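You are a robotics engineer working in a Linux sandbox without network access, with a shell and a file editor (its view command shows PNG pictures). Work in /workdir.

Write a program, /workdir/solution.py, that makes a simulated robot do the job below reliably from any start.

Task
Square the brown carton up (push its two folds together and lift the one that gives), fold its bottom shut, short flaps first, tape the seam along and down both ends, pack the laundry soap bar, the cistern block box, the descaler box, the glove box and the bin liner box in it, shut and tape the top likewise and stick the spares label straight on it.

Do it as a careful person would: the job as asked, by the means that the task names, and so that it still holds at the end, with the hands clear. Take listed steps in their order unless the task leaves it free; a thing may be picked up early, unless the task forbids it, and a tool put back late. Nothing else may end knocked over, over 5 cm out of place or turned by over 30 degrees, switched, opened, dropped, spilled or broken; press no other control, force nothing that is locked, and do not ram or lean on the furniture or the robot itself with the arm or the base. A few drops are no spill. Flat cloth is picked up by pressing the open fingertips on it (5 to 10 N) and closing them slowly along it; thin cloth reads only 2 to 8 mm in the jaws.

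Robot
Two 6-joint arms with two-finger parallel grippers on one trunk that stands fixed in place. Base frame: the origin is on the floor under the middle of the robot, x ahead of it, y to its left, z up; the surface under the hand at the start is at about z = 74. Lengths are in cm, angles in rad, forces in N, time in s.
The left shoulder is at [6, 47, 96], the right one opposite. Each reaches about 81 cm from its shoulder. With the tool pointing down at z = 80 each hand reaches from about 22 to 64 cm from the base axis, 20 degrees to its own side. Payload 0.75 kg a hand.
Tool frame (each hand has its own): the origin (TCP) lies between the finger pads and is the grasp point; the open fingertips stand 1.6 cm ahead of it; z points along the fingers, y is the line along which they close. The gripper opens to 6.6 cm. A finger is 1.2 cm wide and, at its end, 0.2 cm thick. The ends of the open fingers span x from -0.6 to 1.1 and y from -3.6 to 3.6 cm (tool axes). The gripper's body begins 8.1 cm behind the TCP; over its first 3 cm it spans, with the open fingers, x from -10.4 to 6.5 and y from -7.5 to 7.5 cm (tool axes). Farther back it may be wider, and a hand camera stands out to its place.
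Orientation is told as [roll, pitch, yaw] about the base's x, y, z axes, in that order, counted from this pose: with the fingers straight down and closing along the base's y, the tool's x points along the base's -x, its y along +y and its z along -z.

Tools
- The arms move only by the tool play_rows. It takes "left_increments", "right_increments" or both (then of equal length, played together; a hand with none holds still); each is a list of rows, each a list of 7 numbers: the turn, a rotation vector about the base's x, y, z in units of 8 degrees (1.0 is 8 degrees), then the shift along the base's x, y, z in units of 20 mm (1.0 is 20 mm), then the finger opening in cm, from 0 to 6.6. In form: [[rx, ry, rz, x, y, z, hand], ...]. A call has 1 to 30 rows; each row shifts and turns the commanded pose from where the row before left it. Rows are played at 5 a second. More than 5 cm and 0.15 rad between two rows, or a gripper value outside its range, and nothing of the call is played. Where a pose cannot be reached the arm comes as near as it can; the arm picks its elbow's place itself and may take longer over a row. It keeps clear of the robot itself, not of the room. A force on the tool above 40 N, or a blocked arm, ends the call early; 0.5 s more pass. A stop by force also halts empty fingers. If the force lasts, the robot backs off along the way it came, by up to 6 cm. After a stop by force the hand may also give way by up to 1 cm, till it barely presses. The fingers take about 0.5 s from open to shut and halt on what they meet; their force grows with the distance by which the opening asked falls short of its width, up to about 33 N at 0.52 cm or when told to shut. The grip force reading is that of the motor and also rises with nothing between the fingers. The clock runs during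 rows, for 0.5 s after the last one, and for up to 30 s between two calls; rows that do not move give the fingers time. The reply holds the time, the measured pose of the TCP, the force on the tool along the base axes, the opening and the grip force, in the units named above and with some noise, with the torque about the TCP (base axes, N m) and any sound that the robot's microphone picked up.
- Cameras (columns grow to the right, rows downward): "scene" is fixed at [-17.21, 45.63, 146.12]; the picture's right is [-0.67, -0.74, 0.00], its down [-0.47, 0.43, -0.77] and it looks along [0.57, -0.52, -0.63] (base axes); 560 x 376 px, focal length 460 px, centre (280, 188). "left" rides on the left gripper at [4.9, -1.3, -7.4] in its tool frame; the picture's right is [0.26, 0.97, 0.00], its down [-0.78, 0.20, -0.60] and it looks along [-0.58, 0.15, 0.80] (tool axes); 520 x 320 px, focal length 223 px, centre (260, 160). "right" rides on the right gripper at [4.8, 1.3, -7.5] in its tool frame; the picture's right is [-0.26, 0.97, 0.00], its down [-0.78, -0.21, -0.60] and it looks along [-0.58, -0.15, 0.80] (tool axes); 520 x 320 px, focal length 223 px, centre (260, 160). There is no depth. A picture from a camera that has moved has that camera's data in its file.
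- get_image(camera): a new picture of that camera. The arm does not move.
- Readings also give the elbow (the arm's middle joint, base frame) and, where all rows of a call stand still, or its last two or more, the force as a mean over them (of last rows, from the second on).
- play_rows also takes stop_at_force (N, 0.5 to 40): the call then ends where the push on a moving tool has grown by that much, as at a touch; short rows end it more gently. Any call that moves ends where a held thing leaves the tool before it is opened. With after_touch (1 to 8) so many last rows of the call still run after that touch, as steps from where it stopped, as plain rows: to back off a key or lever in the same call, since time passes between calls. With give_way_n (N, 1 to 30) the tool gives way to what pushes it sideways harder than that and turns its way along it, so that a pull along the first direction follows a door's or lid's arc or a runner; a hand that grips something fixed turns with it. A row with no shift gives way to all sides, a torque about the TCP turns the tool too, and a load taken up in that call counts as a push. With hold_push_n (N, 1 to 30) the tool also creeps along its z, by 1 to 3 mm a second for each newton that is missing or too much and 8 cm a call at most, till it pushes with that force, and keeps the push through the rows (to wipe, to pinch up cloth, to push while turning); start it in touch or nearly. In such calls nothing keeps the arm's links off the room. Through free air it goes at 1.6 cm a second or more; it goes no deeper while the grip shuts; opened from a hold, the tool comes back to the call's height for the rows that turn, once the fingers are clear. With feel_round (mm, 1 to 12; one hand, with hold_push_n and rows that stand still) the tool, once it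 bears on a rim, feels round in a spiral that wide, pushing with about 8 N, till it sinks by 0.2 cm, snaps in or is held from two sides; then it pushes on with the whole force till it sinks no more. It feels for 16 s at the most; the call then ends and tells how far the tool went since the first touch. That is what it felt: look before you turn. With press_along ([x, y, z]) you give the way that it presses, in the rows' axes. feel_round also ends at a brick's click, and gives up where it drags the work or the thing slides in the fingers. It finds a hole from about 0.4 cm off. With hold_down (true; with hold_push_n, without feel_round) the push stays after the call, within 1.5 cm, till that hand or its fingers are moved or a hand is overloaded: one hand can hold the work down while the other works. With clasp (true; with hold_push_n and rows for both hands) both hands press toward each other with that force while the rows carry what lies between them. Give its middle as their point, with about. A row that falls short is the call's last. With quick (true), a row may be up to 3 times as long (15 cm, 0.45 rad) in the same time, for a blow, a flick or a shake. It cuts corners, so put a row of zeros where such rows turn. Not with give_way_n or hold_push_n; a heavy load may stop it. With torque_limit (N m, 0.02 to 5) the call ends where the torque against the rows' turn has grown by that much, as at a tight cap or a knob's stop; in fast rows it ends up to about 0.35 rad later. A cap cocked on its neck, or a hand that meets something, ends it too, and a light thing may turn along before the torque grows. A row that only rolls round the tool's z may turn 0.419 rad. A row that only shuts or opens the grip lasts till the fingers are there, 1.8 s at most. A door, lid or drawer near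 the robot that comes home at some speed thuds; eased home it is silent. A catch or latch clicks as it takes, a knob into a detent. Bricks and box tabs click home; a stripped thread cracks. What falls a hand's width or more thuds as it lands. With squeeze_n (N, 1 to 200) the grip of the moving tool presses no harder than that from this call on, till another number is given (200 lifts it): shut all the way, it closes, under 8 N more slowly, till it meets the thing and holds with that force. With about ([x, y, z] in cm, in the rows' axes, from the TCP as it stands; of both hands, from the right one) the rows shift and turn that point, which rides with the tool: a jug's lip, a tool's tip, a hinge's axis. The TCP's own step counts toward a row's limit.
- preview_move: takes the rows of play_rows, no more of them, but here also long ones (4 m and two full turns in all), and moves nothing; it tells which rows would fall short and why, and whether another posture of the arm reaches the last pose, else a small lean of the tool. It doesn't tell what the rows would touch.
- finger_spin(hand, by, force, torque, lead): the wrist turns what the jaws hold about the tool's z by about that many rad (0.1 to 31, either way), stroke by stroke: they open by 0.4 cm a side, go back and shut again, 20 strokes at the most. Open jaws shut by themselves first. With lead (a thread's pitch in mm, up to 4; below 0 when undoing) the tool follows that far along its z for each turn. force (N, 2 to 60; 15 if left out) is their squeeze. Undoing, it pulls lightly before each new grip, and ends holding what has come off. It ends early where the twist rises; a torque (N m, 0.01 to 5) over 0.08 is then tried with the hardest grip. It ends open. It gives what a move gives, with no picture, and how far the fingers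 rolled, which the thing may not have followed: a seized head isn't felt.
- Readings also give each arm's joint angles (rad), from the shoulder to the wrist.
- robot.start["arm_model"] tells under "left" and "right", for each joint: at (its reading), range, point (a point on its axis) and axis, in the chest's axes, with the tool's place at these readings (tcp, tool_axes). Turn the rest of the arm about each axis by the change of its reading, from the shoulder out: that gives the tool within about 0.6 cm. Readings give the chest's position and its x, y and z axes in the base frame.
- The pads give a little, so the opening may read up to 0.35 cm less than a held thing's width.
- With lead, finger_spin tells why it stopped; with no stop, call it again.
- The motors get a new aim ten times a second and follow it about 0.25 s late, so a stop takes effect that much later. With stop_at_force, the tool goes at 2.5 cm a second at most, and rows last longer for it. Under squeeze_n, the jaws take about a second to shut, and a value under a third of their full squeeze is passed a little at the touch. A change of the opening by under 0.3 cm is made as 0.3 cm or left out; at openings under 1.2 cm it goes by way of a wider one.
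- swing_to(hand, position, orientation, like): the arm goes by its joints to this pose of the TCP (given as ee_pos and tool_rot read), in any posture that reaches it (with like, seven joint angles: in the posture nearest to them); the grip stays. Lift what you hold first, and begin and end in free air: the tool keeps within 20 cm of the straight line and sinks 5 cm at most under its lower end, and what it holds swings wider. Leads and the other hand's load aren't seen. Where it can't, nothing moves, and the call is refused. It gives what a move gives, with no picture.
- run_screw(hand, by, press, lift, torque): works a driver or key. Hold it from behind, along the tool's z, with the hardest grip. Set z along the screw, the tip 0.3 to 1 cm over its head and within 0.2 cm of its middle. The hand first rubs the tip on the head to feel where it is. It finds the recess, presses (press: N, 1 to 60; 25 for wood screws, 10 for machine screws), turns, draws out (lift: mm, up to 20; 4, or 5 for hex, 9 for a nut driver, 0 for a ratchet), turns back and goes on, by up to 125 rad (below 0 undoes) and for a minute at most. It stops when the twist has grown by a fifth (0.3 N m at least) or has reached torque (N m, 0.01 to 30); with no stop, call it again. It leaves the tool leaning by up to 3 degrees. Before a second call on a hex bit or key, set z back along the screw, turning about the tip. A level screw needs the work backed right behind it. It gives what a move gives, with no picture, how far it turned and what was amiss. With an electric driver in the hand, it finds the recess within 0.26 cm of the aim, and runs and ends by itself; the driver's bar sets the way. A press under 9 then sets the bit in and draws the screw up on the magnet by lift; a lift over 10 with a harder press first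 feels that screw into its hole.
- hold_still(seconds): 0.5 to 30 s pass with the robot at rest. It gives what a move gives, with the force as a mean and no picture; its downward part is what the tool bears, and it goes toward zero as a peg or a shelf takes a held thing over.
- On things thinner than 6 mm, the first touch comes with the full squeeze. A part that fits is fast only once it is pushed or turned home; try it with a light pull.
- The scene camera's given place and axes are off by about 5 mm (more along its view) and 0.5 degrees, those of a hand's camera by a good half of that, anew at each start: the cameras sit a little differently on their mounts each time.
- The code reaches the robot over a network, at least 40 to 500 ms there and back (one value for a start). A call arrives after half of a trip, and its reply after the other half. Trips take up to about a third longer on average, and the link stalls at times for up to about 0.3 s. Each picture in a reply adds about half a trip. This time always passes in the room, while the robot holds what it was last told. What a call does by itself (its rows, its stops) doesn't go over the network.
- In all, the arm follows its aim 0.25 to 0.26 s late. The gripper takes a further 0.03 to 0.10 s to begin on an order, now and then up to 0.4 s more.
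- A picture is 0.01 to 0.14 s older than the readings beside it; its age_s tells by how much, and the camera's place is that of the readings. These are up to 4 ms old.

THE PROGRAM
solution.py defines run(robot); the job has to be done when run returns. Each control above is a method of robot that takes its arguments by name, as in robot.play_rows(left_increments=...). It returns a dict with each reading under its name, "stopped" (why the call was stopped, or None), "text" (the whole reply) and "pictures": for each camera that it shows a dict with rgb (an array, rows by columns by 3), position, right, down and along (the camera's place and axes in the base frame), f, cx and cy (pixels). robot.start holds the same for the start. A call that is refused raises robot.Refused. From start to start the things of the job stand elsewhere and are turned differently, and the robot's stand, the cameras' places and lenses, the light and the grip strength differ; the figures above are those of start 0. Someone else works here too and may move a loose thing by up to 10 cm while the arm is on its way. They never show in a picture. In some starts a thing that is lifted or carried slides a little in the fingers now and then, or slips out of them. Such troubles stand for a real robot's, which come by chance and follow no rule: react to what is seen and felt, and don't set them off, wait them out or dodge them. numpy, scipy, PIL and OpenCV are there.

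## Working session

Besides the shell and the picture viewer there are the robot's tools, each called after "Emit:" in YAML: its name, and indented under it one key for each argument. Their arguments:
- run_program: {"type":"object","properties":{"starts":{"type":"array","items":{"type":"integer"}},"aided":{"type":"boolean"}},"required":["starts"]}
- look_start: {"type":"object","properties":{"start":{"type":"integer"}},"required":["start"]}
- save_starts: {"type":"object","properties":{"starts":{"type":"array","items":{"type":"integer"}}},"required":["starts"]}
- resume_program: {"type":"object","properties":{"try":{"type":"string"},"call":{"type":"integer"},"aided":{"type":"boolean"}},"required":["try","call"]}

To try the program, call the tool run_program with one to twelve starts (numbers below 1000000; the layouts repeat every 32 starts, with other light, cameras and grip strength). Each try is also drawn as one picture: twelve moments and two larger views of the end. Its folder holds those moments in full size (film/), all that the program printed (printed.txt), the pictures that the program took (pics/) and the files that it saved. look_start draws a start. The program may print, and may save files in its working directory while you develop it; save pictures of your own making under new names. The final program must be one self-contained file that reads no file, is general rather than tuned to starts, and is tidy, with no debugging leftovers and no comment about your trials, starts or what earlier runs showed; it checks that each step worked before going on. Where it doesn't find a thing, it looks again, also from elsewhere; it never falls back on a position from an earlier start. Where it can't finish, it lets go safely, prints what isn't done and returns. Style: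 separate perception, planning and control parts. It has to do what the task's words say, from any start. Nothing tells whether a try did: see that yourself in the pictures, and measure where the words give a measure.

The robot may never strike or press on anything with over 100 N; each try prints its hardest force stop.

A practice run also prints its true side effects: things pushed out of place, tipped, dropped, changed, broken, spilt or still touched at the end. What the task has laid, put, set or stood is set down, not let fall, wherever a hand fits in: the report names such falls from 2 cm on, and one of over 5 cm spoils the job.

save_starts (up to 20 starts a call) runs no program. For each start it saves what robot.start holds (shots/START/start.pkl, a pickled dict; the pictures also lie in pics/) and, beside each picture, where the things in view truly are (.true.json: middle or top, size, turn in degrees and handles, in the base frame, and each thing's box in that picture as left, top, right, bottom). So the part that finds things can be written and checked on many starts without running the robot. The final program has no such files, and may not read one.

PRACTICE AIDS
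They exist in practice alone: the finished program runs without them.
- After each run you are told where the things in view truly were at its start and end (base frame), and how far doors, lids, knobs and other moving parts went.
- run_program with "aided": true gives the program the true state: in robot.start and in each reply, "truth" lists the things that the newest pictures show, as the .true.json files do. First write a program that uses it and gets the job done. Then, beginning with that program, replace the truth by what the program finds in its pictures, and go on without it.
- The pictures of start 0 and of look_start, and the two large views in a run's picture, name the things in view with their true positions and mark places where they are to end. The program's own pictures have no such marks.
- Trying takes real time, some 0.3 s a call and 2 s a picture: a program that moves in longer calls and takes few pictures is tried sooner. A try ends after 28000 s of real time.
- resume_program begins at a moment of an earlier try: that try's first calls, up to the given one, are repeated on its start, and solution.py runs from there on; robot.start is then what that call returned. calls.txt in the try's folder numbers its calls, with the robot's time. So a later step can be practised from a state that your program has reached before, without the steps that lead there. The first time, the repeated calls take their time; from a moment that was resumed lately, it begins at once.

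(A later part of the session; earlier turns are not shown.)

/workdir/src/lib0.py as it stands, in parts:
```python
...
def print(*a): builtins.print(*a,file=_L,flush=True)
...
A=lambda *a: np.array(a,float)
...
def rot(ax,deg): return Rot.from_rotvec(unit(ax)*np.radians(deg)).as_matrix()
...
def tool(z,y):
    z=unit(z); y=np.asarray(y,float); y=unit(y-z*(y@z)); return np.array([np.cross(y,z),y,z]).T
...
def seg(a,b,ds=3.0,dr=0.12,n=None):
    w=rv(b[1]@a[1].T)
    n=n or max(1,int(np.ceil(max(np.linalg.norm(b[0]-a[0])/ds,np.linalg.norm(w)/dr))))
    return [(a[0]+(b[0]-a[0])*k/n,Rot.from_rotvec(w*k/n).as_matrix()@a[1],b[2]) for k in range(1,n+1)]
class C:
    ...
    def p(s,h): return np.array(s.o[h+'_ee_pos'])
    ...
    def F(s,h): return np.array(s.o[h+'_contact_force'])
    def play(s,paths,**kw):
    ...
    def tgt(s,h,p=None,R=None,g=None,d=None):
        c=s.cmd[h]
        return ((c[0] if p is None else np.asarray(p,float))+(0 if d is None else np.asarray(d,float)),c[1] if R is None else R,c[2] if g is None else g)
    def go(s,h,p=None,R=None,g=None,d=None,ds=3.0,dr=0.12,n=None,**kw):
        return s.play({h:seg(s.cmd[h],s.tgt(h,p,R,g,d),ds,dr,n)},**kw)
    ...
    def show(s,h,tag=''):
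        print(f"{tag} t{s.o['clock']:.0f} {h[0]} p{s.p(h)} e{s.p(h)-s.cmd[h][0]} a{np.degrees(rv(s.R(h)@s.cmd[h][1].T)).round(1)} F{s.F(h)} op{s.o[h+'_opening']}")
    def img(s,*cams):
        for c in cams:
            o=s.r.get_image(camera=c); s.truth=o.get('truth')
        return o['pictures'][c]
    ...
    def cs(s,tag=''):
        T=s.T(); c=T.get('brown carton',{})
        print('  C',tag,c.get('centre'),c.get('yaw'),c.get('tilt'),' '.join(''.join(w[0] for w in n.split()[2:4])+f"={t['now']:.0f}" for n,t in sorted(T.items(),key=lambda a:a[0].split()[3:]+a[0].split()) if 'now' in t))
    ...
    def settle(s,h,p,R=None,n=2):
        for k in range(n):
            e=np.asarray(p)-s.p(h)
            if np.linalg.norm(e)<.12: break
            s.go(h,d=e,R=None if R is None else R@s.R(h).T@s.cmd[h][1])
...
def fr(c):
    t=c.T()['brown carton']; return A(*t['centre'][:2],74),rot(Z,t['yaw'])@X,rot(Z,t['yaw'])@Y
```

View /workdir/v/a.png

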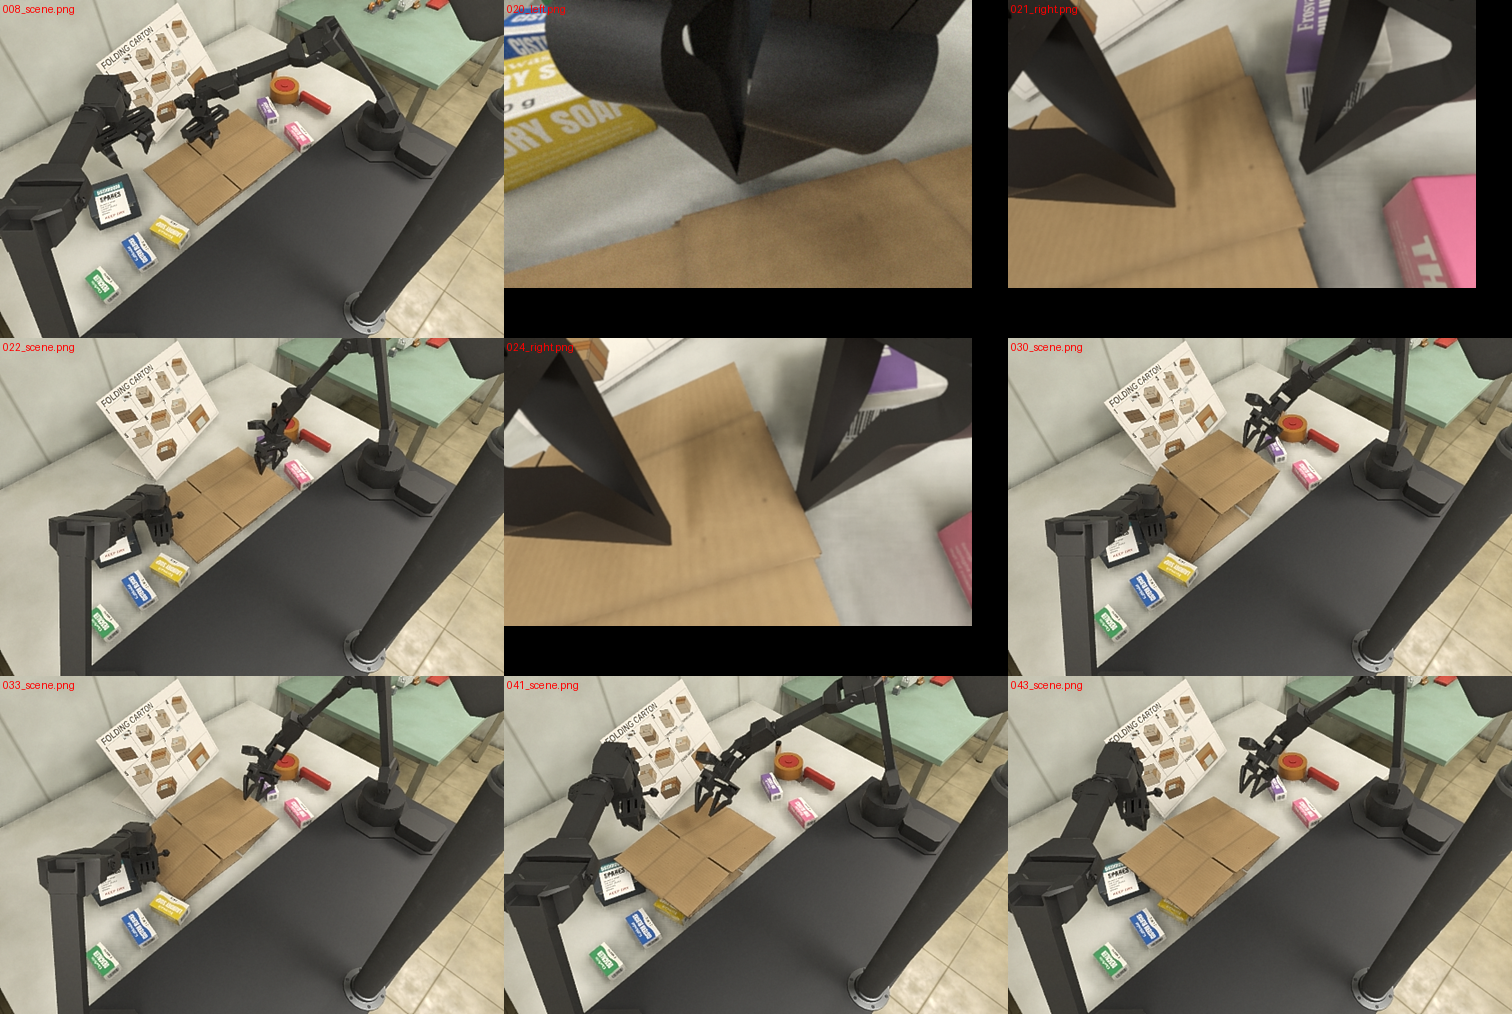

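```bash
cd /workdir && sed -n 17,23p runs/009*/calls.txt; dev/b <<'E'
def run(robot):
    c=C(robot); h='right'; l='left'
    o,ex,ez=fr(c)
    Rl=tool(-Z,rot(Z,60)@-ex); Rr=lambda a: tool(rot(ez,a)@-Z,-ex)
    tipl=lambda p: p-1.6*Rl[:,2]; tipr=lambda p,a=20: p-Rr(a)@A(0,-3.3,1.6)
    c.go(l,p=tipl(o-13.2*ex-2*ez+9*Z),R=Rl,g=0); c.go(l,d=-6*Z); c.settle(l,tipl(o-13.2*ex-2*ez+3*Z)); c.go(l,d=-5*Z,ds=.5,stop_at_force=4); c.show(l)
    c.go(h,p=tipr(o+30*ex-2*ez+8*Z),R=Rr(20),g=6.6); c.go(h,d=-3*Z); c.settle(h,tipr(o+30*ex-2*ez+4*Z)); c.go(h,d=-6*Z,ds=.5,stop_at_force=4); c.show(h)
    c.img('scene')
    c.play({h:seg(c.cmd[h],c.tgt(h,d=-2.5*ex),.3),l:seg(c.cmd[l],c.tgt(l,d=1.5*ex),.3)}); c.show(h); c.show(l); c.cs()
    piv=o+12*ex-2*ez+.2*Z
    def arc(a,b2,r0,r1):
        n=max(4,abs(b2-a)//3)
        c.play({h:[(tipr(piv+rot(ez,-b)@ex*r,min(60,20+b)),Rr(min(60,20+b)),6.6) for b,r in zip(np.linspace(a,b2,n),np.linspace(r0,r1,n))]}); c.show(h,(b2,r1)); c.cs()
    arc(0,15,15.5,15.7); arc(15,30,15.7,15.7); arc(30,30,15.7,15); arc(30,30,15,14.3); arc(30,30,14.3,13.6); arc(30,30,13.6,13)
    arc(30,40,13,16);arc(40,48,16,16.5)
    c.go(l,d=-4*ex,ds=.3); c.show(h); c.cs(); c.img('scene')
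    c.go(l,d=-2*ex+14*Z)
    o,ex,ez=fr(c); piv=o+12*ex-2*ez+.2*Z
    Rl=tool(rot(ex,30)@-Z,-ex); print(Rl[:,2])
    c.go(l,p=tipl(o-6*ex-17*ez+14*Z)); c.go(l,p=tipl(o-0*ex-15*ez+6*Z),R=Rl); c.go(l,p=tipl(o-0*ex-12.3*ez+2*Z)); c.go(l,d=-5*Z,ds=.5,stop_at_force=4); c.show(l); c.go(l,d=-.8*Z); c.show(l); c.img('scene'); c.cs()
    arc(48,70,16.5,15.5); arc(70,90,15.5,15); c.img('scene'); arc(90,70,15,15); arc(70,50,15,15);  arc(50,90,15,15); arc(90,120,15,15); c.img('scene'); arc(120,90,15,15); arc(90,60,15,15); c.go(h,n=25); c.cs(); c.img('scene')
E
```

```text
17 21.8 s get_image
18 21.8 s get_image
19 21.9 s get_image
20 25.5 s play_rows
21 25.6 s get_image
22 26.9 s play_rows
23 28.3 s play_rows
```

Emit:
run_program:
  starts: [17]
  aided: true

```text
start 17: the program ran to its end; ended at 63 s after 40 calls; force stops 0; side effects: sp carton right is still touched; picture: runs/010_start17/film.png
truly, at the start (base frame, cm): brown carton middle [39.2, -3.5, 74.2], turned -92.0 degrees; laundry soap bar middle [28.7, 15.6, 75.7], turned 16.0 degrees; brown carton inside top [34.5, -3.3, 82.8], turned -92.0 degrees; cistern block box middle [29.6, 24.8, 75.5], turned -6.0 degrees; descaler box middle [28.2, 36.1, 75.8], turned 2.0 degrees; glove box middle [27.2, -36.6, 75.9], turned -17.0 degrees; bin liner box middle [43.1, -38.4, 76.0], turned -26.0 degrees; spares label middle [43.8, 22.4, 81.5], turned -111.0 degrees; label feeder middle [46.2, 21.5, 77.7], turned -111.0 degrees; brown carton back wall middle [38.7, -20.4, 75.2], turned to 178.0 degrees (shut 90.0, open 0.0); brown carton back top flap middle [48.4, -20.7, 75.2], turned to 0.0 degrees (shut 90.0, open 0.0); brown carton back bottom flap middle [29.1, -20.2, 75.2], turned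 to 0.0 degrees (shut 90.0, open 0.0); brown carton left wall middle [39.3, 0.1, 74.9], turned to 2.0 degrees (shut 90.0, open 0.0); brown carton front top flap middle [48.9, -3.7, 74.2], turned to 0.0 degrees (shut 90.0, open 0.0); brown carton front bottom flap middle [29.6, -3.2, 74.2], turned to 0.0 degrees (shut 90.0, open 0.0); brown carton left bottom flap middle [30.1, 0.3, 74.9], turned to 0.0 degrees (shut 90.0, open 0.0)
truly, at the end (base frame, cm): brown carton middle [43.2, 2.7, 78.1], turned -91.0 degrees; laundry soap bar middle [28.9, 21.6, 75.7], turned 11.0 degrees; brown carton inside top [38.5, 5.7, 86.3], turned -91.0 degrees; cistern block box middle [29.5, 26.9, 75.5], turned 11.0 degrees; descaler box middle [28.2, 36.1, 75.8], turned 2.0 degrees; glove box middle [27.2, -36.6, 75.9], turned -17.0 degrees; bin liner box middle [43.6, -38.5, 76.0], turned -26.0 degrees; spares label middle [44.6, 25.0, 81.5], turned -92.0 degrees; brown carton right bottom flap middle [33.6, -16.4, 85.1], turned to -0.0 degrees (shut 90.0, open 0.0); brown carton right wall middle [42.8, -16.6, 85.1], turned to 2.1 degrees (shut 90.0, open 0.0); brown carton front bottom flap middle [33.6, 2.9, 78.1], turned to -0.5 degrees (shut 90.0, open 0.0); brown carton back bottom flap middle [33.3, -12.8, 84.6], turned to -0.3 degrees (shut 90.0, open 0.0); brown carton back wall middle [42.9, -13.0, 84.6], turned to 177.9 degrees (shut 90.0, open 0.0); brown carton left bottom flap middle [34.0, 6.4, 77.5], turned to 0.8 degrees (shut 90.0, open 0.0); brown carton right top flap middle [52.1, -16.7, 85.1], turned to -0.0 degrees (shut 90.0, open 0.0); brown carton back top flap middle [52.5, -13.2, 84.6], turned to 0.0 degrees (shut 90.0, open 0.0)
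truly, parts that move: brown carton back wall turns from 90 (shut) to 0 (open) degrees: 178 at the start, 176.9 to 178 on the way, 177.9 at the end; brown carton back top flap turns from 90 (shut) to 0 (open) degrees: 0 at the start, 0 to 0 on the way, 0 at the end; brown carton back bottom flap turns from 90 (shut) to 0 (open) degrees: 0 at the start, -0.3 to 0 on the way, -0.3 at the end; brown carton left wall turns from 90 (shut) to 0 (open) degrees: 2 at the start, 2 to 3.1 on the way, 2.1 at the end; brown carton front top flap turns from 90 (shut) to 0 (open) degrees: 0 at the start, -0.9 to 0 on the way, -0.8 at the end; brown carton front bottom flap turns from 90 (shut) to 0 (open) degrees: 0 at the start, -0.5 to 0 on the way, -0.5 at the end; brown carton left bottom flap turns from 90 (shut) to 0 (open) degrees: 0 at the start, 0 to 0.8 on the way, 0.8 at the end; brown carton left top flap turns from 90 (shut) to 0 (open) degrees: 0 at the start, 0 to 1.2 on the way, 1.1 at the end
```

```bash
cd /workdir && dev/l 110; dev/v 3 .9
```

```text
/workdir/runs/010_start17 40 62.7 s get_image
  ! ['stopped in row 8 (left hand): touch']
 t7 l p[37.48  9.89 75.72] e[0. 0. 0.] a[0. 0. 0.] F[-1.5 -0.4  4.3] op0.0
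  ! ['stopped in row 9 (right hand): touch']
 t13 r p[ 36.01 -31.02  76.82] e[0. 0. 0.] a[0. 0. 0.] F[ 1.4  0.5 -5.9] op6.59
 t15 r p[ 36.55 -29.75  77.21] e[ 0.45 -1.23  0.39] a[-0.1 -0.3 -1.8] F[-5.3 -9.4  3.2] op6.59
 t15 l p[37.88  9.15 75.97] e[0.45 0.76 0.25] a[ 0.4 -0.1  0.6] F[-7.3 13.2  6.6] op0.0
  C  [39.7, -3.5, 74.3] -91.0 0 bb=0 fb=0 lb=0 bt=0 lt=0 bw=178 lw=2
(15, 15.7) t17 r p[ 36.85 -29.29  81.45] e[ 0.53 -0.5  -0.02] a[-0.4 -0.3 -1.3] F[ 5.7 -3.6 -4.8] op6.59
  C  [39.9, -3.2, 75.5] -91.0 6 bb=0 fb=0 lb=0 bt=0 lt=0 bw=178 lw=2
(30, 15.7) t18 r p[ 36.71 -28.25  85.5 ] e[ 0.37 -0.13 -0.11] a[ 0.   0.3 -0.7] F[ 2.9 -0.7 -5.1] op6.59
  C  [39.8, -3.3, 76.8] -91.0 13 bb=0 fb=0 lb=0 bt=0 lt=0 bw=178 lw=2
(30, 15) t20 r p[ 36.71 -27.59  85.64] e[ 0.35 -0.08  0.38] a[ 0.4 -0.  -0.7] F[-0.2 -1.5  0.6] op6.59
  C  [39.7, -3.5, 76.9] -91.0 13 bb=0 fb=0 lb=0 bt=0 lt=0 bw=178 lw=2
(30, 14.3) t21 r p[ 36.83 -26.87  85.61] e[0.45 0.03 0.7 ] a[ 0.5 -0.6 -1. ] F[-0.3 -1.9  2.9] op6.59
  C  [39.7, -3.5, 77.1] -91.0 14 bb=0 fb=0 lb=0 bt=0 lt=0 bw=178 lw=2
(30, 13.6) t22 r p[ 36.71 -26.3   85.19] e[ 0.31 -0.    0.63] a[ 0.5 -0.5 -0.9] F[-1.1 -1.   2.3] op6.59
  C  [39.7, -3.5, 77.1] -91.0 14 bb=0 fb=0 lb=0 bt=0 lt=0 bw=178 lw=2
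(30, 13) t24 r p[ 36.64 -25.93  84.77] e[ 0.22 -0.15  0.51] a[ 0.4 -0.3 -1.1] F[-4.2 -2.2  3. ] op6.59
  C  [39.6, -3.5, 77.0] -91.0 14 bb=0 fb=0 lb=0 bt=0 lt=0 bw=178 lw=2
(40, 16) t25 r p[ 36.81 -27.24  87.98] e[ 0.45  0.17 -0.16] a[ 0.1  0.3 -0.6] F[ 5.3  0.7 -5.6] op6.59
  C  [39.6, -4.0, 77.5] -90.0 16 bb=0 fb=0 lb=0 bt=0 lt=0 bw=178 lw=2
(48, 16.5) t26 r p[ 36.59 -26.25  89.95] e[ 0.18 -0.06 -0.17] a[ 0.4  0.8 -1.1] F[-0.2 -0.2 -5.6] op6.59
  C  [39.5, -3.6, 78.1] -91.0 19 bb=0 fb=0 lb=0 bt=0 lt=0 bw=178 lw=2
 t30 r p[ 36.56 -26.2   89.95] e[ 0.15 -0.01 -0.17] a[ 0.4  0.8 -1. ] F[ 0.1 -0.8 -6.2] op6.59
  C  [39.6, -3.6, 78.1] -91.0 19 bb=0 fb=-0 lb=0 bt=0 lt=0 bw=178 lw=2
[ 0.5  -0.01 -0.87]
  ! ["left hand out of reach, approached as far as the arm can: row 2 (row 2: the arm would meet the robot's b
  ! ["left hand out of reach, approached as far as the arm can: row 1 (row 1: the arm would meet the robot's b
 t38 l p[25.06 -3.32 79.91] e[-1.44  0.05  7.52] a[-0.2  0.7 -0.5] F[-2.3  6.   5.3] op0.0
  ! ["left hand out of reach, approached as far as the arm can: row 1 (row 1: the arm would meet the robot's b
 t39 l p[25.06 -3.32 79.91] e[-1.44  0.05  8.32] a[-0.2  0.7 -0.5] F[-1.4  5.9  6.1] op0.0
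  C  [39.9, -3.5, 78.1] -91.0 19 bb=0 fb=-0 lb=0 bt=0 ft=-0 lt=0 bw=178 lw=2
(70, 15.5) t41 r p[ 37.35 -20.68  91.97] e[ 0.05 -0.08 -0.45] a[ 0.   0.8 -0.7] F[-0.1  0.1 -3.3] op6.59
  C  [40.7, 0.8, 78.7] -90.0 22 bb=0 fb=-0 lb=0 bt=0 ft=-0 lt=0 bw=177 lw=3
(90, 15) t42 r p[ 37.67 -15.41  93.09] e[ 0.27 -0.11  0.23] a[ 0.1 -0.1 -0.9] F[-5.2 -3.4  0.9] op6.59
  C  [41.1, 2.8, 79.6] -88.0 27 bb=0 fb=-0 lb=0 bt=0 ft=-0 lt=0 bw=177 lw=3
(70, 15) t44 r p[ 37.86 -20.23  91.84] e[ 0.55  0.2  -0.11] a[ 0.1  0.6 -1.3] F[ 7.5  3.3 -4.7] op6.59
  C  [41.0, 1.2, 78.8] -87.0 22 bb=0 fb=-0 lb=0 bt=0 ft=-0 lt=0 bw=177 lw=3
(50, 15) t46 r p[ 37.78 -24.68  90.17] e[0.55 0.26 0.82] a[ 0.6 -0.6 -1.2] F[0.6 1.1 1.7] op6.59
  C  [40.8, -0.5, 78.0] -87.0 19 bb=0 fb=-0 lb=0 bt=0 ft=-0 lt=0 bw=177 lw=3
(90, 15) t49 r p[ 37.62 -15.52  93.15] e[ 0.22 -0.22  0.29] a[ 0.2 -0.3 -0.8] F[-4.6 -3.2  2. ] op6.59
  C  [41.0, 2.8, 79.6] -88.0 27 bb=0 fb=-0 lb=0 bt=0 ft=-0 lt=0 bw=178 lw=2
(120, 15) t52 r p[ 39.87 -10.11  91.22] e[ 2.34 -2.31  0.37] a[-0.2 -0.5 -4.3] F[ -9.1 -20.3  10. ] op6.59
  C  [44.5, 7.9, 79.2] -92.0 25 bb=-0 fb=-0 lb=1 bt=0 ft=-1 lt=1 bw=178 lw=2
(90, 15) t54 r p[ 37.9  -15.14  92.49] e[ 0.5   0.16 -0.37] a[-0.1  0.5 -1.2] F[ 7.   3.5 -5.3] op6.59
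  C  [43.5, 5.5, 79.0] -92.0 24 bb=-0 fb=-0 lb=1 bt=0 ft=-1 lt=1 bw=178 lw=2
(60, 15) t57 r p[ 37.79 -22.63  91.16] e[0.53 0.17 0.31] a[ 0.4 -0.2 -1.1] F[2.7 2.2 0.1] op6.59
  C  [43.2, 2.7, 78.1] -91.0 19 bb=-0 fb=-0 lb=1 bt=0 ft=-1 lt=1 bw=178 lw=2
  C  [43.2, 2.7, 78.1] -91.0 19 bb=-0 fb=-0 lb=1 bt=0 ft=-1 lt=1 bw=178 lw=2
/workdir/runs/010_start17 6
```

View /workdir/v/a.png

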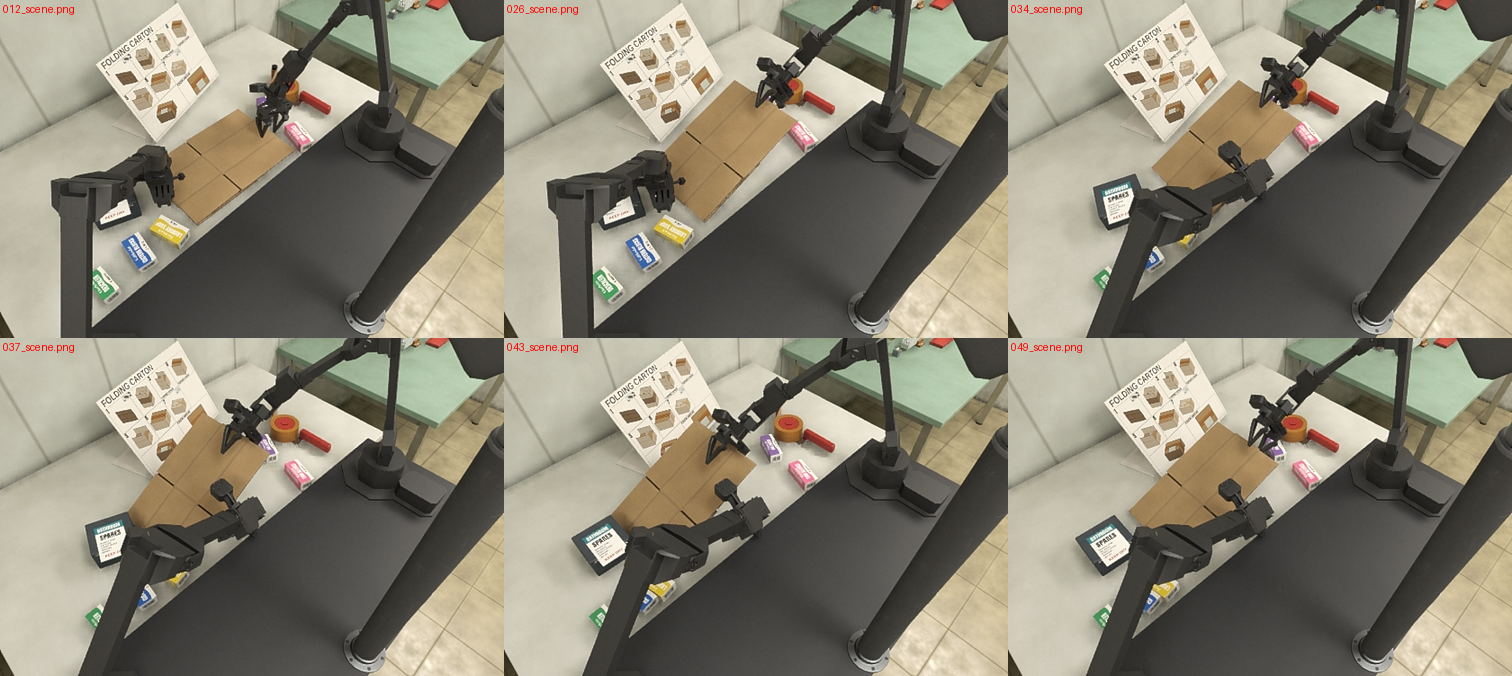

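```bash
cd /workdir && dev/b <<'E'
def run(robot):
    c=C(robot); h='right'; l='left'
    o,ex,ez=fr(c); o=o-1*ez
    Rl=lambda a: tool(rot(ez,-a)@-Z,-ez); Rr=lambda a: tool(rot(ez,a)@-Z,ez)
    print(Rl(15),Rr(15))
    L=lambda p,a=15: (p-Rl(a)@A(.6,0,1.6),Rl(a),0); Q=lambda p,a=18: (p-Rr(a)@A(.6,0,1.6),Rr(a),0)
    c.play({l:seg(c.cmd[l],L(o-13.2*ex+12*Z)),h:seg(c.cmd[h],Q(o+30*ex-ez+12*Z))})
    c.go(l,d=-9*Z); c.settle(l,L(o-13.2*ex+3*Z)[0]); c.go(l,d=-5*Z,ds=.5,stop_at_force=4); c.show(l)
    c.go(h,d=-7*Z); c.settle(h,Q(o+30*ex-ez+4*Z)[0]); c.go(h,d=-6*Z,ds=.5,stop_at_force=4); c.show(h)
    c.img('scene')
    def st(al,be,sq,sh,tl,tr):
        piv=o+(12+sh)*ex
        return L(piv+rot(ez,al)@-ex*24+sq/2*ex-.1*Z-al/50*Z,tl),Q(piv+rot(ez,-be)@ex*17-sq/2*ex-al/50*Z,tr)
    cur=A(0,0,-2.2,0,15,18)
    def to(*n,k=8):
        nonlocal cur
        P=[st(*s) for s in np.linspace(cur,n,k+1)[1:]]; cur=A(*n)
        c.play({l:[p[0] for p in P],h:[p[1] for p in P]}); print(n); c.show(l); c.show(h); c.cs()
    to(0,0,3,0,15,18); to(0,10,4,0,15,20); to(0,12,5,0,15,20,k=3); to(0,12,6,0,15,20,k=3); to(0,12,7,0,15,20,k=3)
    to(0,25,4,0,15,25); to(0,45,2,0,15,30); c.img('scene')
    to(15,45,1.5,3,25,30); to(40,50,1,5,35,35); c.img('scene'); to(50,60,1,6,40,40); c.img('scene','left','right')
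    to(35,60,0,6,45,45); to(20,60,0,6,45,45); c.img('scene'); to(12,55,-1,6,45,45); c.go(l,d=-5*ex+Z,ds=.5); c.cs(); c.go(l,n=25); c.cs(); c.img('scene')
E
```

```text
(no output)
```

Emit:
run_program:
  starts: [17]
  aided: true

```text
start 17: the program ran to its end; ended at 46 s after 30 calls; force stops 0; side effects: sp label feed is still touched; picture: runs/011_start17/film.png
truly, at the start (base frame, cm): brown carton middle [39.2, -3.5, 74.2], turned -92.0 degrees; laundry soap bar middle [28.7, 15.6, 75.7], turned 16.0 degrees; brown carton inside top [34.5, -3.3, 82.8], turned -92.0 degrees; cistern block box middle [29.6, 24.8, 75.5], turned -6.0 degrees; descaler box middle [28.2, 36.1, 75.8], turned 2.0 degrees; glove box middle [27.2, -36.6, 75.9], turned -17.0 degrees; bin liner box middle [43.1, -38.4, 76.0], turned -26.0 degrees; spares label middle [43.8, 22.4, 81.5], turned -111.0 degrees; label feeder middle [46.2, 21.5, 77.7], turned -111.0 degrees; brown carton back wall middle [38.7, -20.4, 75.2], turned to 178.0 degrees (shut 90.0, open 0.0); brown carton back top flap middle [48.4, -20.7, 75.2], turned to 0.0 degrees (shut 90.0, open 0.0); brown carton back bottom flap middle [29.1, -20.2, 75.2], turned to 0.0 degrees (shut 90.0, open 0.0); brown carton left wall middle [39.3, 0.1, 74.9], turned to 2.0 degrees (shut 90.0, open 0.0); brown carton front top flap middle [48.9, -3.7, 74.2], turned to 0.0 degrees (shut 90.0, open 0.0); brown carton front bottom flap middle [29.6, -3.2, 74.2], turned to 0.0 degrees (shut 90.0, open 0.0); brown carton left bottom flap middle [30.1, 0.3, 74.9], turned to 0.0 degrees (shut 90.0, open 0.0)
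truly, at the end (base frame, cm): brown carton middle [36.9, -8.8, 74.2], turned -86.0 degrees; laundry soap bar middle [28.7, 15.6, 75.7], turned 16.0 degrees; brown carton inside top [32.2, -9.1, 82.9], turned -86.0 degrees; cistern block box middle [29.6, 24.8, 75.5], turned -6.0 degrees; descaler box middle [28.2, 36.1, 75.8], turned 2.0 degrees; glove box middle [27.2, -36.6, 75.9], turned -17.0 degrees; bin liner box middle [44.5, -38.7, 76.0], turned -28.0 degrees; spares label middle [43.7, 23.0, 81.5], turned -114.0 degrees; brown carton left wall middle [36.5, -3.4, 79.7], turned to 37.2 degrees (shut 90.0, open 0.0); brown carton back wall middle [37.8, -22.3, 84.8], turned to 142.8 degrees (shut 90.0, open 0.0); brown carton left bottom flap middle [27.3, -4.1, 79.6], turned to 0.1 degrees (shut 90.0, open 0.0); brown carton left top flap middle [45.7, -2.8, 79.7], turned to 0.1 degrees (shut 90.0, open 0.0); brown carton right bottom flap middle [28.9, -28.2, 79.3], turned to -0.0 degrees (shut 90.0, open 0.0); brown carton back bottom flap middle [28.2, -22.9, 84.8], turned to 0.0 degrees (shut 90.0, open 0.0); brown carton right top flap middle [47.4, -27.0, 79.3], turned to 0.0 degrees (shut 90.0, open 0.0); brown carton back top flap middle [47.4, -21.6, 84.8], turned to -0.0 degrees (shut 90.0, open 0.0)
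truly, parts that move: brown carton back wall turns from 90 (shut) to 0 (open) degrees: 178 at the start, 73.5 to 178 on the way, 142.8 at the end; brown carton back top flap turns from 90 (shut) to 0 (open) degrees: 0 at the start, 0 to 0 on the way, -0 at the end; brown carton back bottom flap turns from 90 (shut) to 0 (open) degrees: 0 at the start, 0 to 0 on the way, 0 at the end; brown carton left wall turns from 90 (shut) to 0 (open) degrees: 2 at the start, 2 to 106.5 on the way, 37.2 at the end; brown carton front top flap turns from 90 (shut) to 0 (open) degrees: 0 at the start, 0 to 0 on the way, -0 at the end; brown carton front bottom flap turns from 90 (shut) to 0 (open) degrees: 0 at the start, 0 to 0 on the way, 0 at the end; brown carton left bottom flap turns from 90 (shut) to 0 (open) degrees: 0 at the start, 0 to 0.1 on the way, 0.1 at the end; brown carton left top flap turns from 90 (shut) to 0 (open) degrees: 0 at the start, 0 to 0.1 on the way, 0.1 at the end
```

```bash
cd /workdir && dev/l 110 | tail -n +6; dev/v 3 .9
```

```text
 [ 0.26  0.   -0.97]]
  ! ['stopped in row 7 (left hand): touch']
 t7 l p[38.6  10.77 75.79] e[0. 0. 0.] a[0. 0. 0.] F[-0.4  0.5  2.6] op0.0
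  ! ['stopped in row 8 (right hand): touch']
 t12 r p[ 35.84 -34.48  75.73] e[0. 0. 0.] a[0. 0. 0.] F[ 2.4  0.2 -6.3] op0.0
(0, 0, 3, 0, 15, 18)
 t14 l p[40.13  9.64 75.79] e[1.53 1.62 0.5 ] a[ 0.3 -0.4  2. ] F[-6.2 15.4 10.4] op0.0
 t14 r p[ 37.67 -33.76  75.76] e[ 0.47 -1.75  0.42] a[-0.2 -0.6 -2.1] F[ -5.7 -12.    2.8] op0.0
  C  [39.8, -3.5, 74.2] -92.0 0 bb=0 fb=0 lb=0 ft=0 lt=0 bw=178 lw=2
(0, 10, 4, 0, 15, 20)
 t16 l p[40.91  9.93 75.78] e[2.33 2.41 0.49] a[ 0.5 -0.4  2.8] F[-5.1 18.5 12.3] op0.0
 t16 r p[ 37.53 -33.28  77.76] e[ 0.3  -1.98 -0.49] a[-0.8  0.3 -2.4] F[  0.4 -11.1  -5.2] op0.0
  C  [40.4, -3.2, 74.8] -93.0 3 bb=0 fb=0 lb=0 ft=0 lt=0 bw=178 lw=2
(0, 12, 5, 0, 15, 20)
 t17 l p[41.23  9.87 75.77] e[2.66 2.85 0.48] a[ 0.8 -0.3  3.3] F[-8.2 23.3 15.1] op0.0
 t17 r p[ 37.61 -33.29  78.17] e[ 0.36 -2.6  -0.66] a[-0.8  0.5 -3.2] F[ -2.5 -14.9  -5.1] op0.0
  C  [40.5, -3.2, 75.0] -93.0 4 bb=0 fb=0 lb=0 ft=0 lt=0 bw=178 lw=2
(0, 12, 6, 0, 15, 20)
 t18 l p[41.34  9.83 75.77] e[2.79 3.31 0.48] a[ 1.1 -0.   3.6] F[-10.1  25.4  18.4] op0.0
 t18 r p[ 37.75 -33.34  78.22] e[ 0.48 -3.15 -0.61] a[-0.9  0.7 -3.7] F[ -2.4 -18.1  -5.4] op0.0
  C  [40.6, -3.3, 75.0] -93.0 4 bb=0 fb=-0 lb=0 ft=0 lt=0 bw=178 lw=2
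(0, 12, 7, 0, 15, 20)
 t19 l p[41.54  9.76 75.8 ] e[3.01 3.74 0.51] a[1.5 0.2 4. ] F[-11.3  28.8  20.7] op0.0
 t19 r p[ 37.93 -33.37  78.29] e[ 0.65 -3.68 -0.54] a[-1.2  0.6 -4.1] F[ -3.7 -23.8  -1.5] op0.0
  C  [40.8, -3.3, 75.0] -93.0 4 bb=0 fb=-0 lb=0 ft=0 lt=0 bw=178 lw=2
(0, 25, 4, 0, 15, 25)
 t22 l p[41.63  9.75 75.8 ] e[3.05 2.23 0.51] a[ 0.4 -0.9  3.1] F[9.9 6.2 9.4] op0.0
 t22 r p[ 38.03 -32.11  82.04] e[ 0.76 -2.03 -0.34] a[-1.1 -0.1 -2.7] F[  0.5 -11.2  -0.8] op0.0
  C  [40.9, -3.4, 74.2] -94.0 0 bb=0 fb=0 lb=0 ft=-0 lt=-0 bw=155 lw=25
(0, 45, 2, 0, 15, 30)
 t24 l p[41.01  9.93 75.79] e[2.39 1.41 0.5 ] a[-0.2 -0.9  2.8] F[10.2 -1.1  6.2] op0.0
 t24 r p[ 37.95 -28.95  86.68] e[ 0.6  -1.16 -0.43] a[-0.8  0.1 -1.5] F[ 0.  -5.6 -2.5] op0.0
  C  [40.3, -3.4, 74.2] -93.0 0 bb=0 fb=0 lb=0 ft=-0 lt=-0 bw=135 lw=45
(15, 45, 1.5, 3, 25, 30)
 t26 l p[39.22  6.89 79.14] e[ 0.72  1.71 -1.87] a[2.  1.3 1.3] F[ 2.1  4.6 -6. ] op0.0
 t26 r p[ 37.99 -31.73  86.86] e[ 0.75 -0.69  0.05] a[-0.4 -0.5 -1.3] F[ 5.  -3.1 -0.6] op0.0
  C  [39.1, -6.4, 76.0] -90.0 9 bb=0 lb=0 rb=-0 ft=-0 lt=-0 bw=125 lw=55
(40, 50, 1, 5, 35, 35)
 t28 l p[40.69  0.96 88.18] e[ 2.41  2.13 -1.31] a[1.7 0.5 3. ] F[1.1 9.8 1. ] op0.0
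 t28 r p[ 37.9  -32.88  87.46] e[ 0.71 -0.6   0.27] a[-0.3 -0.5 -1.5] F[ 2.9 -3.4  0.8] op0.0
  C  [40.1, -10.7, 80.6] -93.0 33 bb=0 fb=0 lb=0 rb=-0 ft=-0 lt=-0 bw=96 lw=84
(50, 60, 1, 6, 40, 40)
 t30 l p[40.92 -3.43 92.87] e[2.77 1.62 0.74] a[-0.2 -1.1  3.1] F[-4.1 13.6  7.4] op0.0
 t30 r p[ 37.86 -31.55  88.51] e[ 0.62 -0.61 -0.05] a[-0.4 -0.2 -1.5] F[ 1.2 -3.5 -1.3] op0.0
  C  [40.2, -13.1, 83.0] -95.0 48 bb=0 lb=0 rb=-0 lt=-0 rt=-0 bw=74 lw=106 rw=106
(35, 60, 0, 6, 45, 45)
 t33 l p[38.34 -0.23 86.34] e[ 0.03  0.02 -1.33] a[1.4 0.6 0.3] F[ 7.6 -6.  -5.1] op0.0
 t33 r p[ 37.93 -31.61  89.28] e[ 0.71 -0.11  0.55] a[-0.2 -1.1 -0.9] F[ 0.2 -0.4  2.4] op0.0
  C  [38.0, -12.6, 79.9] -91.0 28 bb=0 lb=0 rb=-0 lt=-0 rt=-0 bw=85 lw=95 rw=95
(20, 60, 0, 6, 45, 45)
 t35 l p[38.62  2.41 82.84] e[ 0.21 -0.23  0.42] a[-0.3 -0.4  0.4] F[ 1.4 -0.6  2.5] op0.0
 t35 r p[ 37.74 -31.58  89.28] e[ 0.52 -0.08  0.25] a[-0.  -0.6 -0.7] F[ 3.3  1.  -1.8] op0.0
  C  [38.1, -10.9, 78.2] -91.0 20 bb=0 lb=0 rb=-0 lt=-0 rt=-0 bw=97 lw=83 rw=83
(12, 55, -1, 6, 45, 45)
 t37 l p[39.22  2.85 82.54] e[ 0.76 -1.21  3.18] a[-2.4 -0.1  2.5] F[-3.6  2.6 34.8] op0.0
 t37 r p[ 37.92 -33.27  89.03] e[ 0.76 -0.02  0.64] a[ 0.1 -1.1 -0.9] F[0.3 0.  1.3] op0.0
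  C  [38.5, -10.6, 78.1] -93.0 19 fb=0 lb=0 rb=-0 bt=-0 lt=-0 rt=-0 bw=104 lw=76 rw=76
  C  [36.9, -8.8, 74.2] -86.0 0 bb=0 lb=0 rb=-0 bt=-0 lt=0 rt=0 bw=143 lw=37 rw=37
  C  [36.9, -8.8, 74.2] -86.0 0 bb=0 lb=0 rb=-0 bt=-0 lt=0 rt=0 bw=143 lw=37 rw=37
/workdir/runs/011_start17 8
```

View /workdir/v/a.png

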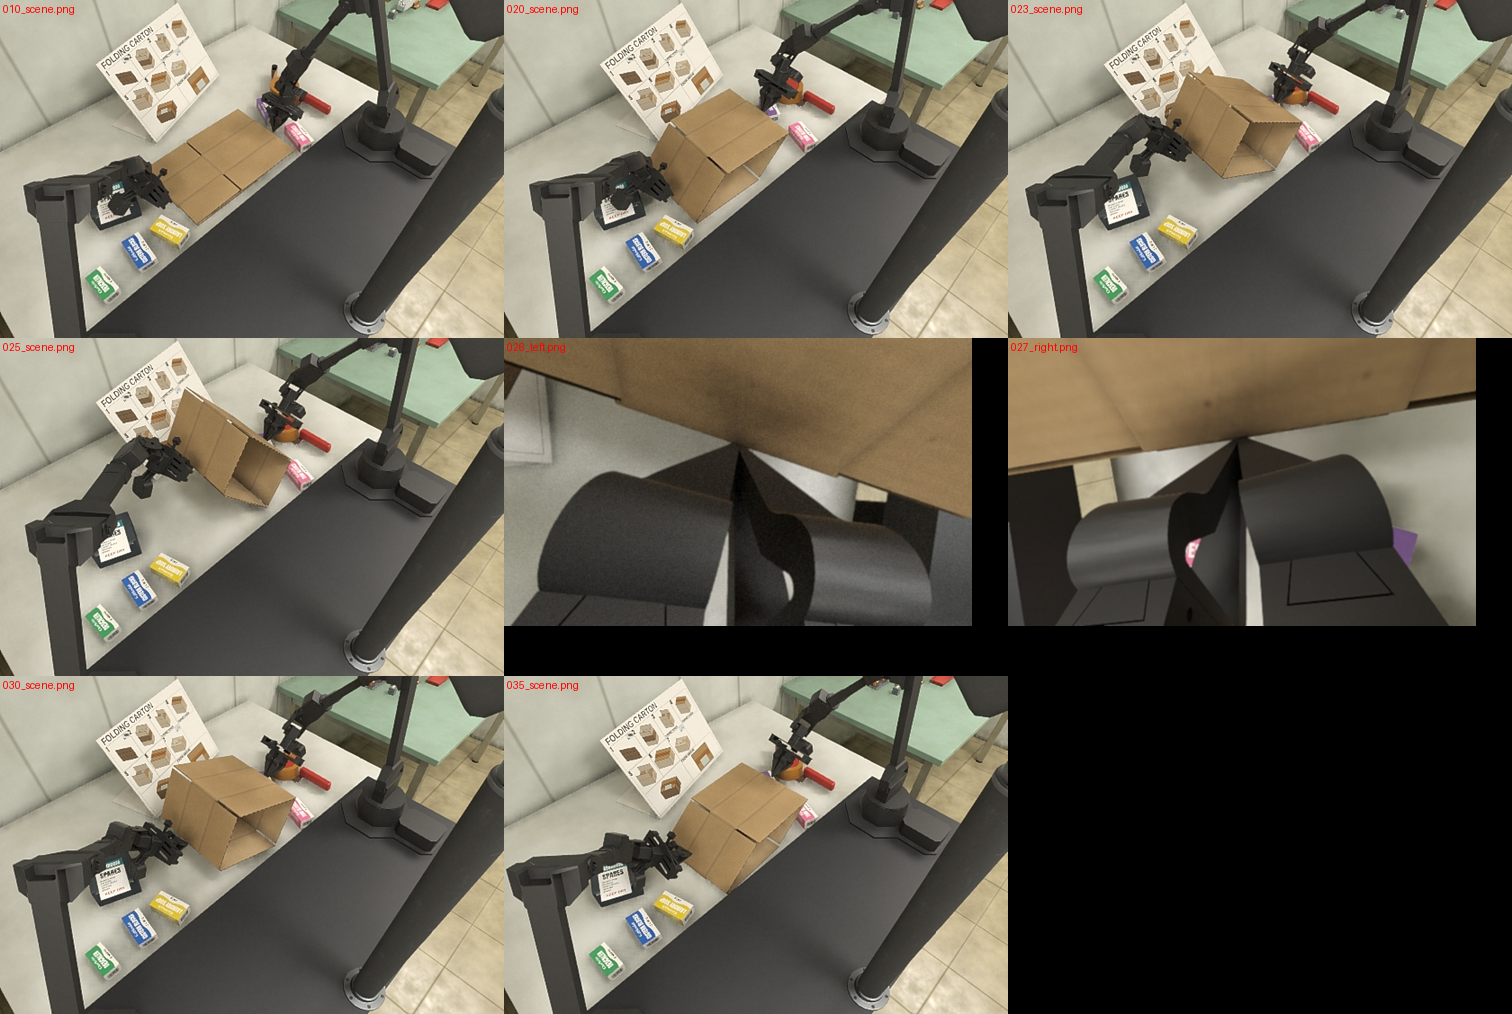

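```bash
cd /workdir && sed -n 19,25p runs/011*/calls.txt; dev/b <<'E'
def run(robot):
    c=C(robot); h='right'; l='left'
    o,ex,ez=A(39.2,-3.5,74),rot(Z,-92)@X,rot(Z,-92)@Y; o=o-1*ez
    Rl=lambda a: tool(rot(ez,-a)@-Z,-ez); Rr=lambda a: tool(rot(ez,a)@-Z,ez)
    L=lambda p,a=15: (p-Rl(a)@A(.6,0,1.6),Rl(a),0); Q=lambda p,a=18: (p-Rr(a)@A(.6,0,1.6),Rr(a),0)
    def st(al,be,sq,sh,tl,tr):
        piv=o+(12+sh)*ex
        return L(piv+rot(ez,al)@-ex*24+sq/2*ex-.1*Z-al/50*Z,tl),Q(piv+rot(ez,-be)@ex*17-sq/2*ex-al/50*Z,tr)
    cur=A(50,60,1,6,40,40); c.cmd[l],c.cmd[h]=st(*cur)
    def to(*n,k=6):
        nonlocal cur
        P=[st(*s) for s in np.linspace(cur,n,k+1)[1:]]; cur=A(*n)
        c.play({l:[p[0] for p in P],h:[p[1] for p in P]}); print(n,c.F(l),c.F(h)); c.cs()
    c.img('scene'); c.cs()
    robot.hold_still(seconds=30)
    for a in (40,35,30,25): to(a,a+12,0,6,35,35)
    to(50,60,0,6,40,40,k=10); to(60,65,0,6,50,50); to(70,72,0,6,60,60); to(76,78,0,6,65,65);  c.img('scene')
    for a in (70,60,55,50,45,40,35,30,25): to(a,a+12,0,6,max(35,a-10),max(35,a-10))
    c.img('scene')
E
```

```text
19 28.2 s get_image
20 30.4 s play_rows
21 30.5 s get_image
22 30.6 s get_image
23 30.6 s get_image
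24 32.8 s play_rows
25 35.0 s play_rows
```

Emit:
resume_program:
  try: "011_start17"
  call: 20
  aided: true

```text
start 17: the program ran to its end; ended at 92 s after 21 calls; force stops 0; side effects: sp carton left is still touched; picture: runs/012_start17/film.png
truly, at the start (base frame, cm): brown carton middle [39.2, -3.5, 74.2], turned -92.0 degrees; laundry soap bar middle [28.7, 15.6, 75.7], turned 16.0 degrees; brown carton inside top [34.5, -3.3, 82.8], turned -92.0 degrees; cistern block box middle [29.6, 24.8, 75.5], turned -6.0 degrees; descaler box middle [28.2, 36.1, 75.8], turned 2.0 degrees; glove box middle [27.2, -36.6, 75.9], turned -17.0 degrees; bin liner box middle [43.1, -38.4, 76.0], turned -26.0 degrees; spares label middle [43.8, 22.4, 81.5], turned -111.0 degrees; label feeder middle [46.2, 21.5, 77.7], turned -111.0 degrees; brown carton back wall middle [38.7, -20.4, 75.2], turned to 178.0 degrees (shut 90.0, open 0.0); brown carton back top flap middle [48.4, -20.7, 75.2], turned to 0.0 degrees (shut 90.0, open 0.0); brown carton back bottom flap middle [29.1, -20.2, 75.2], turned to 0.0 degrees (shut 90.0, open 0.0); brown carton left wall middle [39.3, 0.1, 74.9], turned to 2.0 degrees (shut 90.0, open 0.0); brown carton front top flap middle [48.9, -3.7, 74.2], turned to 0.0 degrees (shut 90.0, open 0.0); brown carton front bottom flap middle [29.6, -3.2, 74.2], turned to 0.0 degrees (shut 90.0, open 0.0); brown carton left bottom flap middle [30.1, 0.3, 74.9], turned to 0.0 degrees (shut 90.0, open 0.0)
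truly, at the end (base frame, cm): brown carton middle [38.0, 0.5, 74.2], turned -90.0 degrees; laundry soap bar middle [28.6, 15.9, 75.7], turned 12.0 degrees; brown carton inside top [33.3, 0.5, 82.8], turned -90.0 degrees; cistern block box middle [29.6, 24.8, 75.5], turned -6.0 degrees; descaler box middle [28.2, 36.1, 75.8], turned 2.0 degrees; glove box middle [27.2, -36.6, 75.9], turned -17.0 degrees; bin liner box middle [44.5, -38.7, 76.0], turned -28.0 degrees; spares label middle [43.8, 22.4, 81.5], turned -111.0 degrees; brown carton left wall middle [38.0, 5.5, 79.2], turned to 33.4 degrees (shut 90.0, open 0.0); brown carton left top flap middle [47.3, 5.4, 79.2], turned to 0.1 degrees (shut 90.0, open 0.0); brown carton left bottom flap middle [28.8, 5.5, 79.2], turned to 0.4 degrees (shut 90.0, open 0.0); brown carton front top flap middle [47.6, 0.4, 74.2], turned to 0.0 degrees (shut 90.0, open 0.0); brown carton front bottom flap middle [28.4, 0.5, 74.2], turned to 0.0 degrees (shut 90.0, open 0.0); brown carton back wall middle [38.0, -13.7, 83.9], turned to 146.6 degrees (shut 90.0, open 0.0); brown carton back top flap middle [47.6, -13.7, 83.9], turned to 0.2 degrees (shut 90.0, open 0.0); brown carton back bottom flap middle [28.3, -13.7, 83.9], turned to 0.2 degrees (shut 90.0, open 0.0)
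truly, parts that move: brown carton back wall turns from 90 (shut) to 0 (open) degrees: 178 at the start, 66.8 to 178 on the way, 146.6 at the end; brown carton back top flap turns from 90 (shut) to 0 (open) degrees: 0 at the start, 0 to 0.2 on the way, 0.2 at the end; brown carton back bottom flap turns from 90 (shut) to 0 (open) degrees: 0 at the start, 0 to 0.2 on the way, 0.2 at the end; brown carton left wall turns from 90 (shut) to 0 (open) degrees: 2 at the start, 2 to 113.2 on the way, 33.4 at the end; brown carton front top flap turns from 90 (shut) to 0 (open) degrees: 0 at the start, 0 to 0 on the way, 0 at the end; brown carton front bottom flap turns from 90 (shut) to 0 (open) degrees: 0 at the start, 0 to 0 on the way, 0 at the end; brown carton left bottom flap turns from 90 (shut) to 0 (open) degrees: 0 at the start, 0 to 0.4 on the way, 0.4 at the end; brown carton left top flap turns from 90 (shut) to 0 (open) degrees: 0 at the start, 0 to 0.1 on the way, 0.1 at the end
```

```bash
cd /workdir && dev/l 110
```

```text
/workdir/runs/012_start17 41 92.3 s get_image
  C  [40.2, -13.1, 83.0] -95.0 48 bb=0 lb=0 rb=-0 lt=-0 rt=-0 bw=74 lw=106 rw=106
(40, 52, 0, 6, 35, 35) [ 8.7 -9.4 -4.1] [ 6.1 -0.7 -3.5]
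  C  [38.0, -13.6, 80.5] -91.0 32 bb=0 lb=0 rb=-0 lt=-0 rt=-0 bw=88 lw=92 rw=92
  ! ['heard: thud']
(35, 47, 0, 6, 35, 35) [ 8.9 -9.1 -3.1] [ 1.9 -0.3  2.5]
  C  [38.1, -11.7, 74.2] -92.0 0 bb=0 lb=0 rb=-0 lt=0 rt=0 bw=122 lw=58 rw=58
(30, 42, 0, 6, 35, 35) [ 7.5 -7.8 -3.6] [ 1.7 -0.1  3.7]
  C  [38.1, -11.7, 74.2] -92.0 0 bb=0 lb=0 rb=-0 lt=0 rt=0 bw=122 lw=58 rw=58
(25, 37, 0, 6, 35, 35) [ 4.6 -4.8 -1.5] [-0.3 -0.9  3.9]
  C  [38.1, -11.7, 74.2] -92.0 0 bb=0 lb=0 rb=-0 lt=0 rt=0 bw=122 lw=58 rw=58
(50, 60, 0, 6, 40, 40) [-5.9  7.9 -0.4] [ 0.7  0.3 -5.7]
  C  [38.1, -10.8, 74.2] -92.0 0 bb=0 lb=0 rb=-0 bt=0 lt=0 rt=0 bw=117 lw=63 rw=63
(60, 65, 0, 6, 50, 50) [-4.1  6.1  1.3] [0.7 0.5 2.7]
  C  [38.1, -9.0, 74.2] -92.0 0 bb=0 lb=0 rb=-0 bt=0 rt=0 bw=116 lw=64 rw=64
(70, 72, 0, 6, 60, 60) [-7.   8.3  1.4] [0.5 0.1 3.3]
  C  [38.1, -7.5, 74.2] -92.0 0 bb=0 lb=0 rb=-0 bt=0 rt=0 bw=114 lw=66 rw=66
(76, 78, 0, 6, 65, 65) [-6.2 10.2  2.8] [ 0.1 -1.9  1.9]
  C  [38.1, -6.2, 74.5] -92.0 2 bb=0 rb=-0 bt=0 lt=0 rt=0 bw=115 lw=65 rw=65
(70, 82, 0, 6, 60, 60) [  8.9 -11.   -4. ] [ 0.2  0.4 -4.6]
  C  [38.2, -3.2, 74.2] -92.0 0 bb=0 fb=0 lb=0 rb=-0 bt=0 ft=0 lt=0 bw=119 lw=61
(60, 72, 0, 6, 50, 50) [  8.1 -10.1  -3. ] [ 0.4  0.2 -4.6]
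  C  [38.2, -3.2, 74.2] -92.0 0 bb=0 fb=0 lb=0 rb=-0 bt=0 ft=0 lt=0 bw=122 lw=58
(55, 67, 0, 6, 45, 45) [ 7.5 -8.3 -3.4] [ 0.5  0.1 -5.1]
  C  [38.2, -3.2, 74.2] -92.0 0 bb=0 fb=0 lb=0 rb=-0 bt=0 ft=0 lt=0 bw=122 lw=58
(50, 62, 0, 6, 40, 40) [ 7.5 -9.4 -1.9] [ 1.1  0.3 -4. ]
  C  [38.2, -3.1, 74.2] -92.0 0 bb=0 fb=0 lb=0 rb=-0 bt=0 ft=0 lt=0 bw=122 lw=58
(45, 57, 0, 6, 35, 35) [ 2.3 -3.  -1.8] [-0.1 -0.3 -4.6]
  C  [38.1, -1.7, 74.2] -92.0 0 bb=0 fb=0 lb=0 rb=-0 bt=0 ft=0 lt=0 bw=128 lw=52
(40, 52, 0, 6, 35, 35) [ 8.5 -9.4 -1.3] [1.4 1.4 1.9]
  C  [38.0, -0.4, 74.2] -92.0 0 bb=0 fb=0 lb=0 bt=0 ft=0 lt=0 bw=135 lw=45
(35, 47, 0, 6, 35, 35) [ 8.2 -9.1 -2.8] [0.7 0.4 3.4]
  C  [38.0, 0.4, 74.2] -90.0 0 bb=0 fb=0 lb=0 bt=0 ft=0 lt=0 bw=142 lw=38
(30, 42, 0, 6, 35, 35) [ 7.1 -8.1 -1.3] [ 1.2 -0.5  3.1]
  C  [38.0, 0.5, 74.2] -90.0 0 bb=0 fb=0 lb=0 bt=0 ft=0 lt=0 bw=145 lw=35
(25, 37, 0, 6, 35, 35) [ 3.9 -4.6 -0.3] [0.6 0.3 3.1]
  C  [38.0, 0.5, 74.2] -90.0 0 bb=0 fb=0 lb=0 bt=0 ft=0 lt=0 bw=147 lw=33
```

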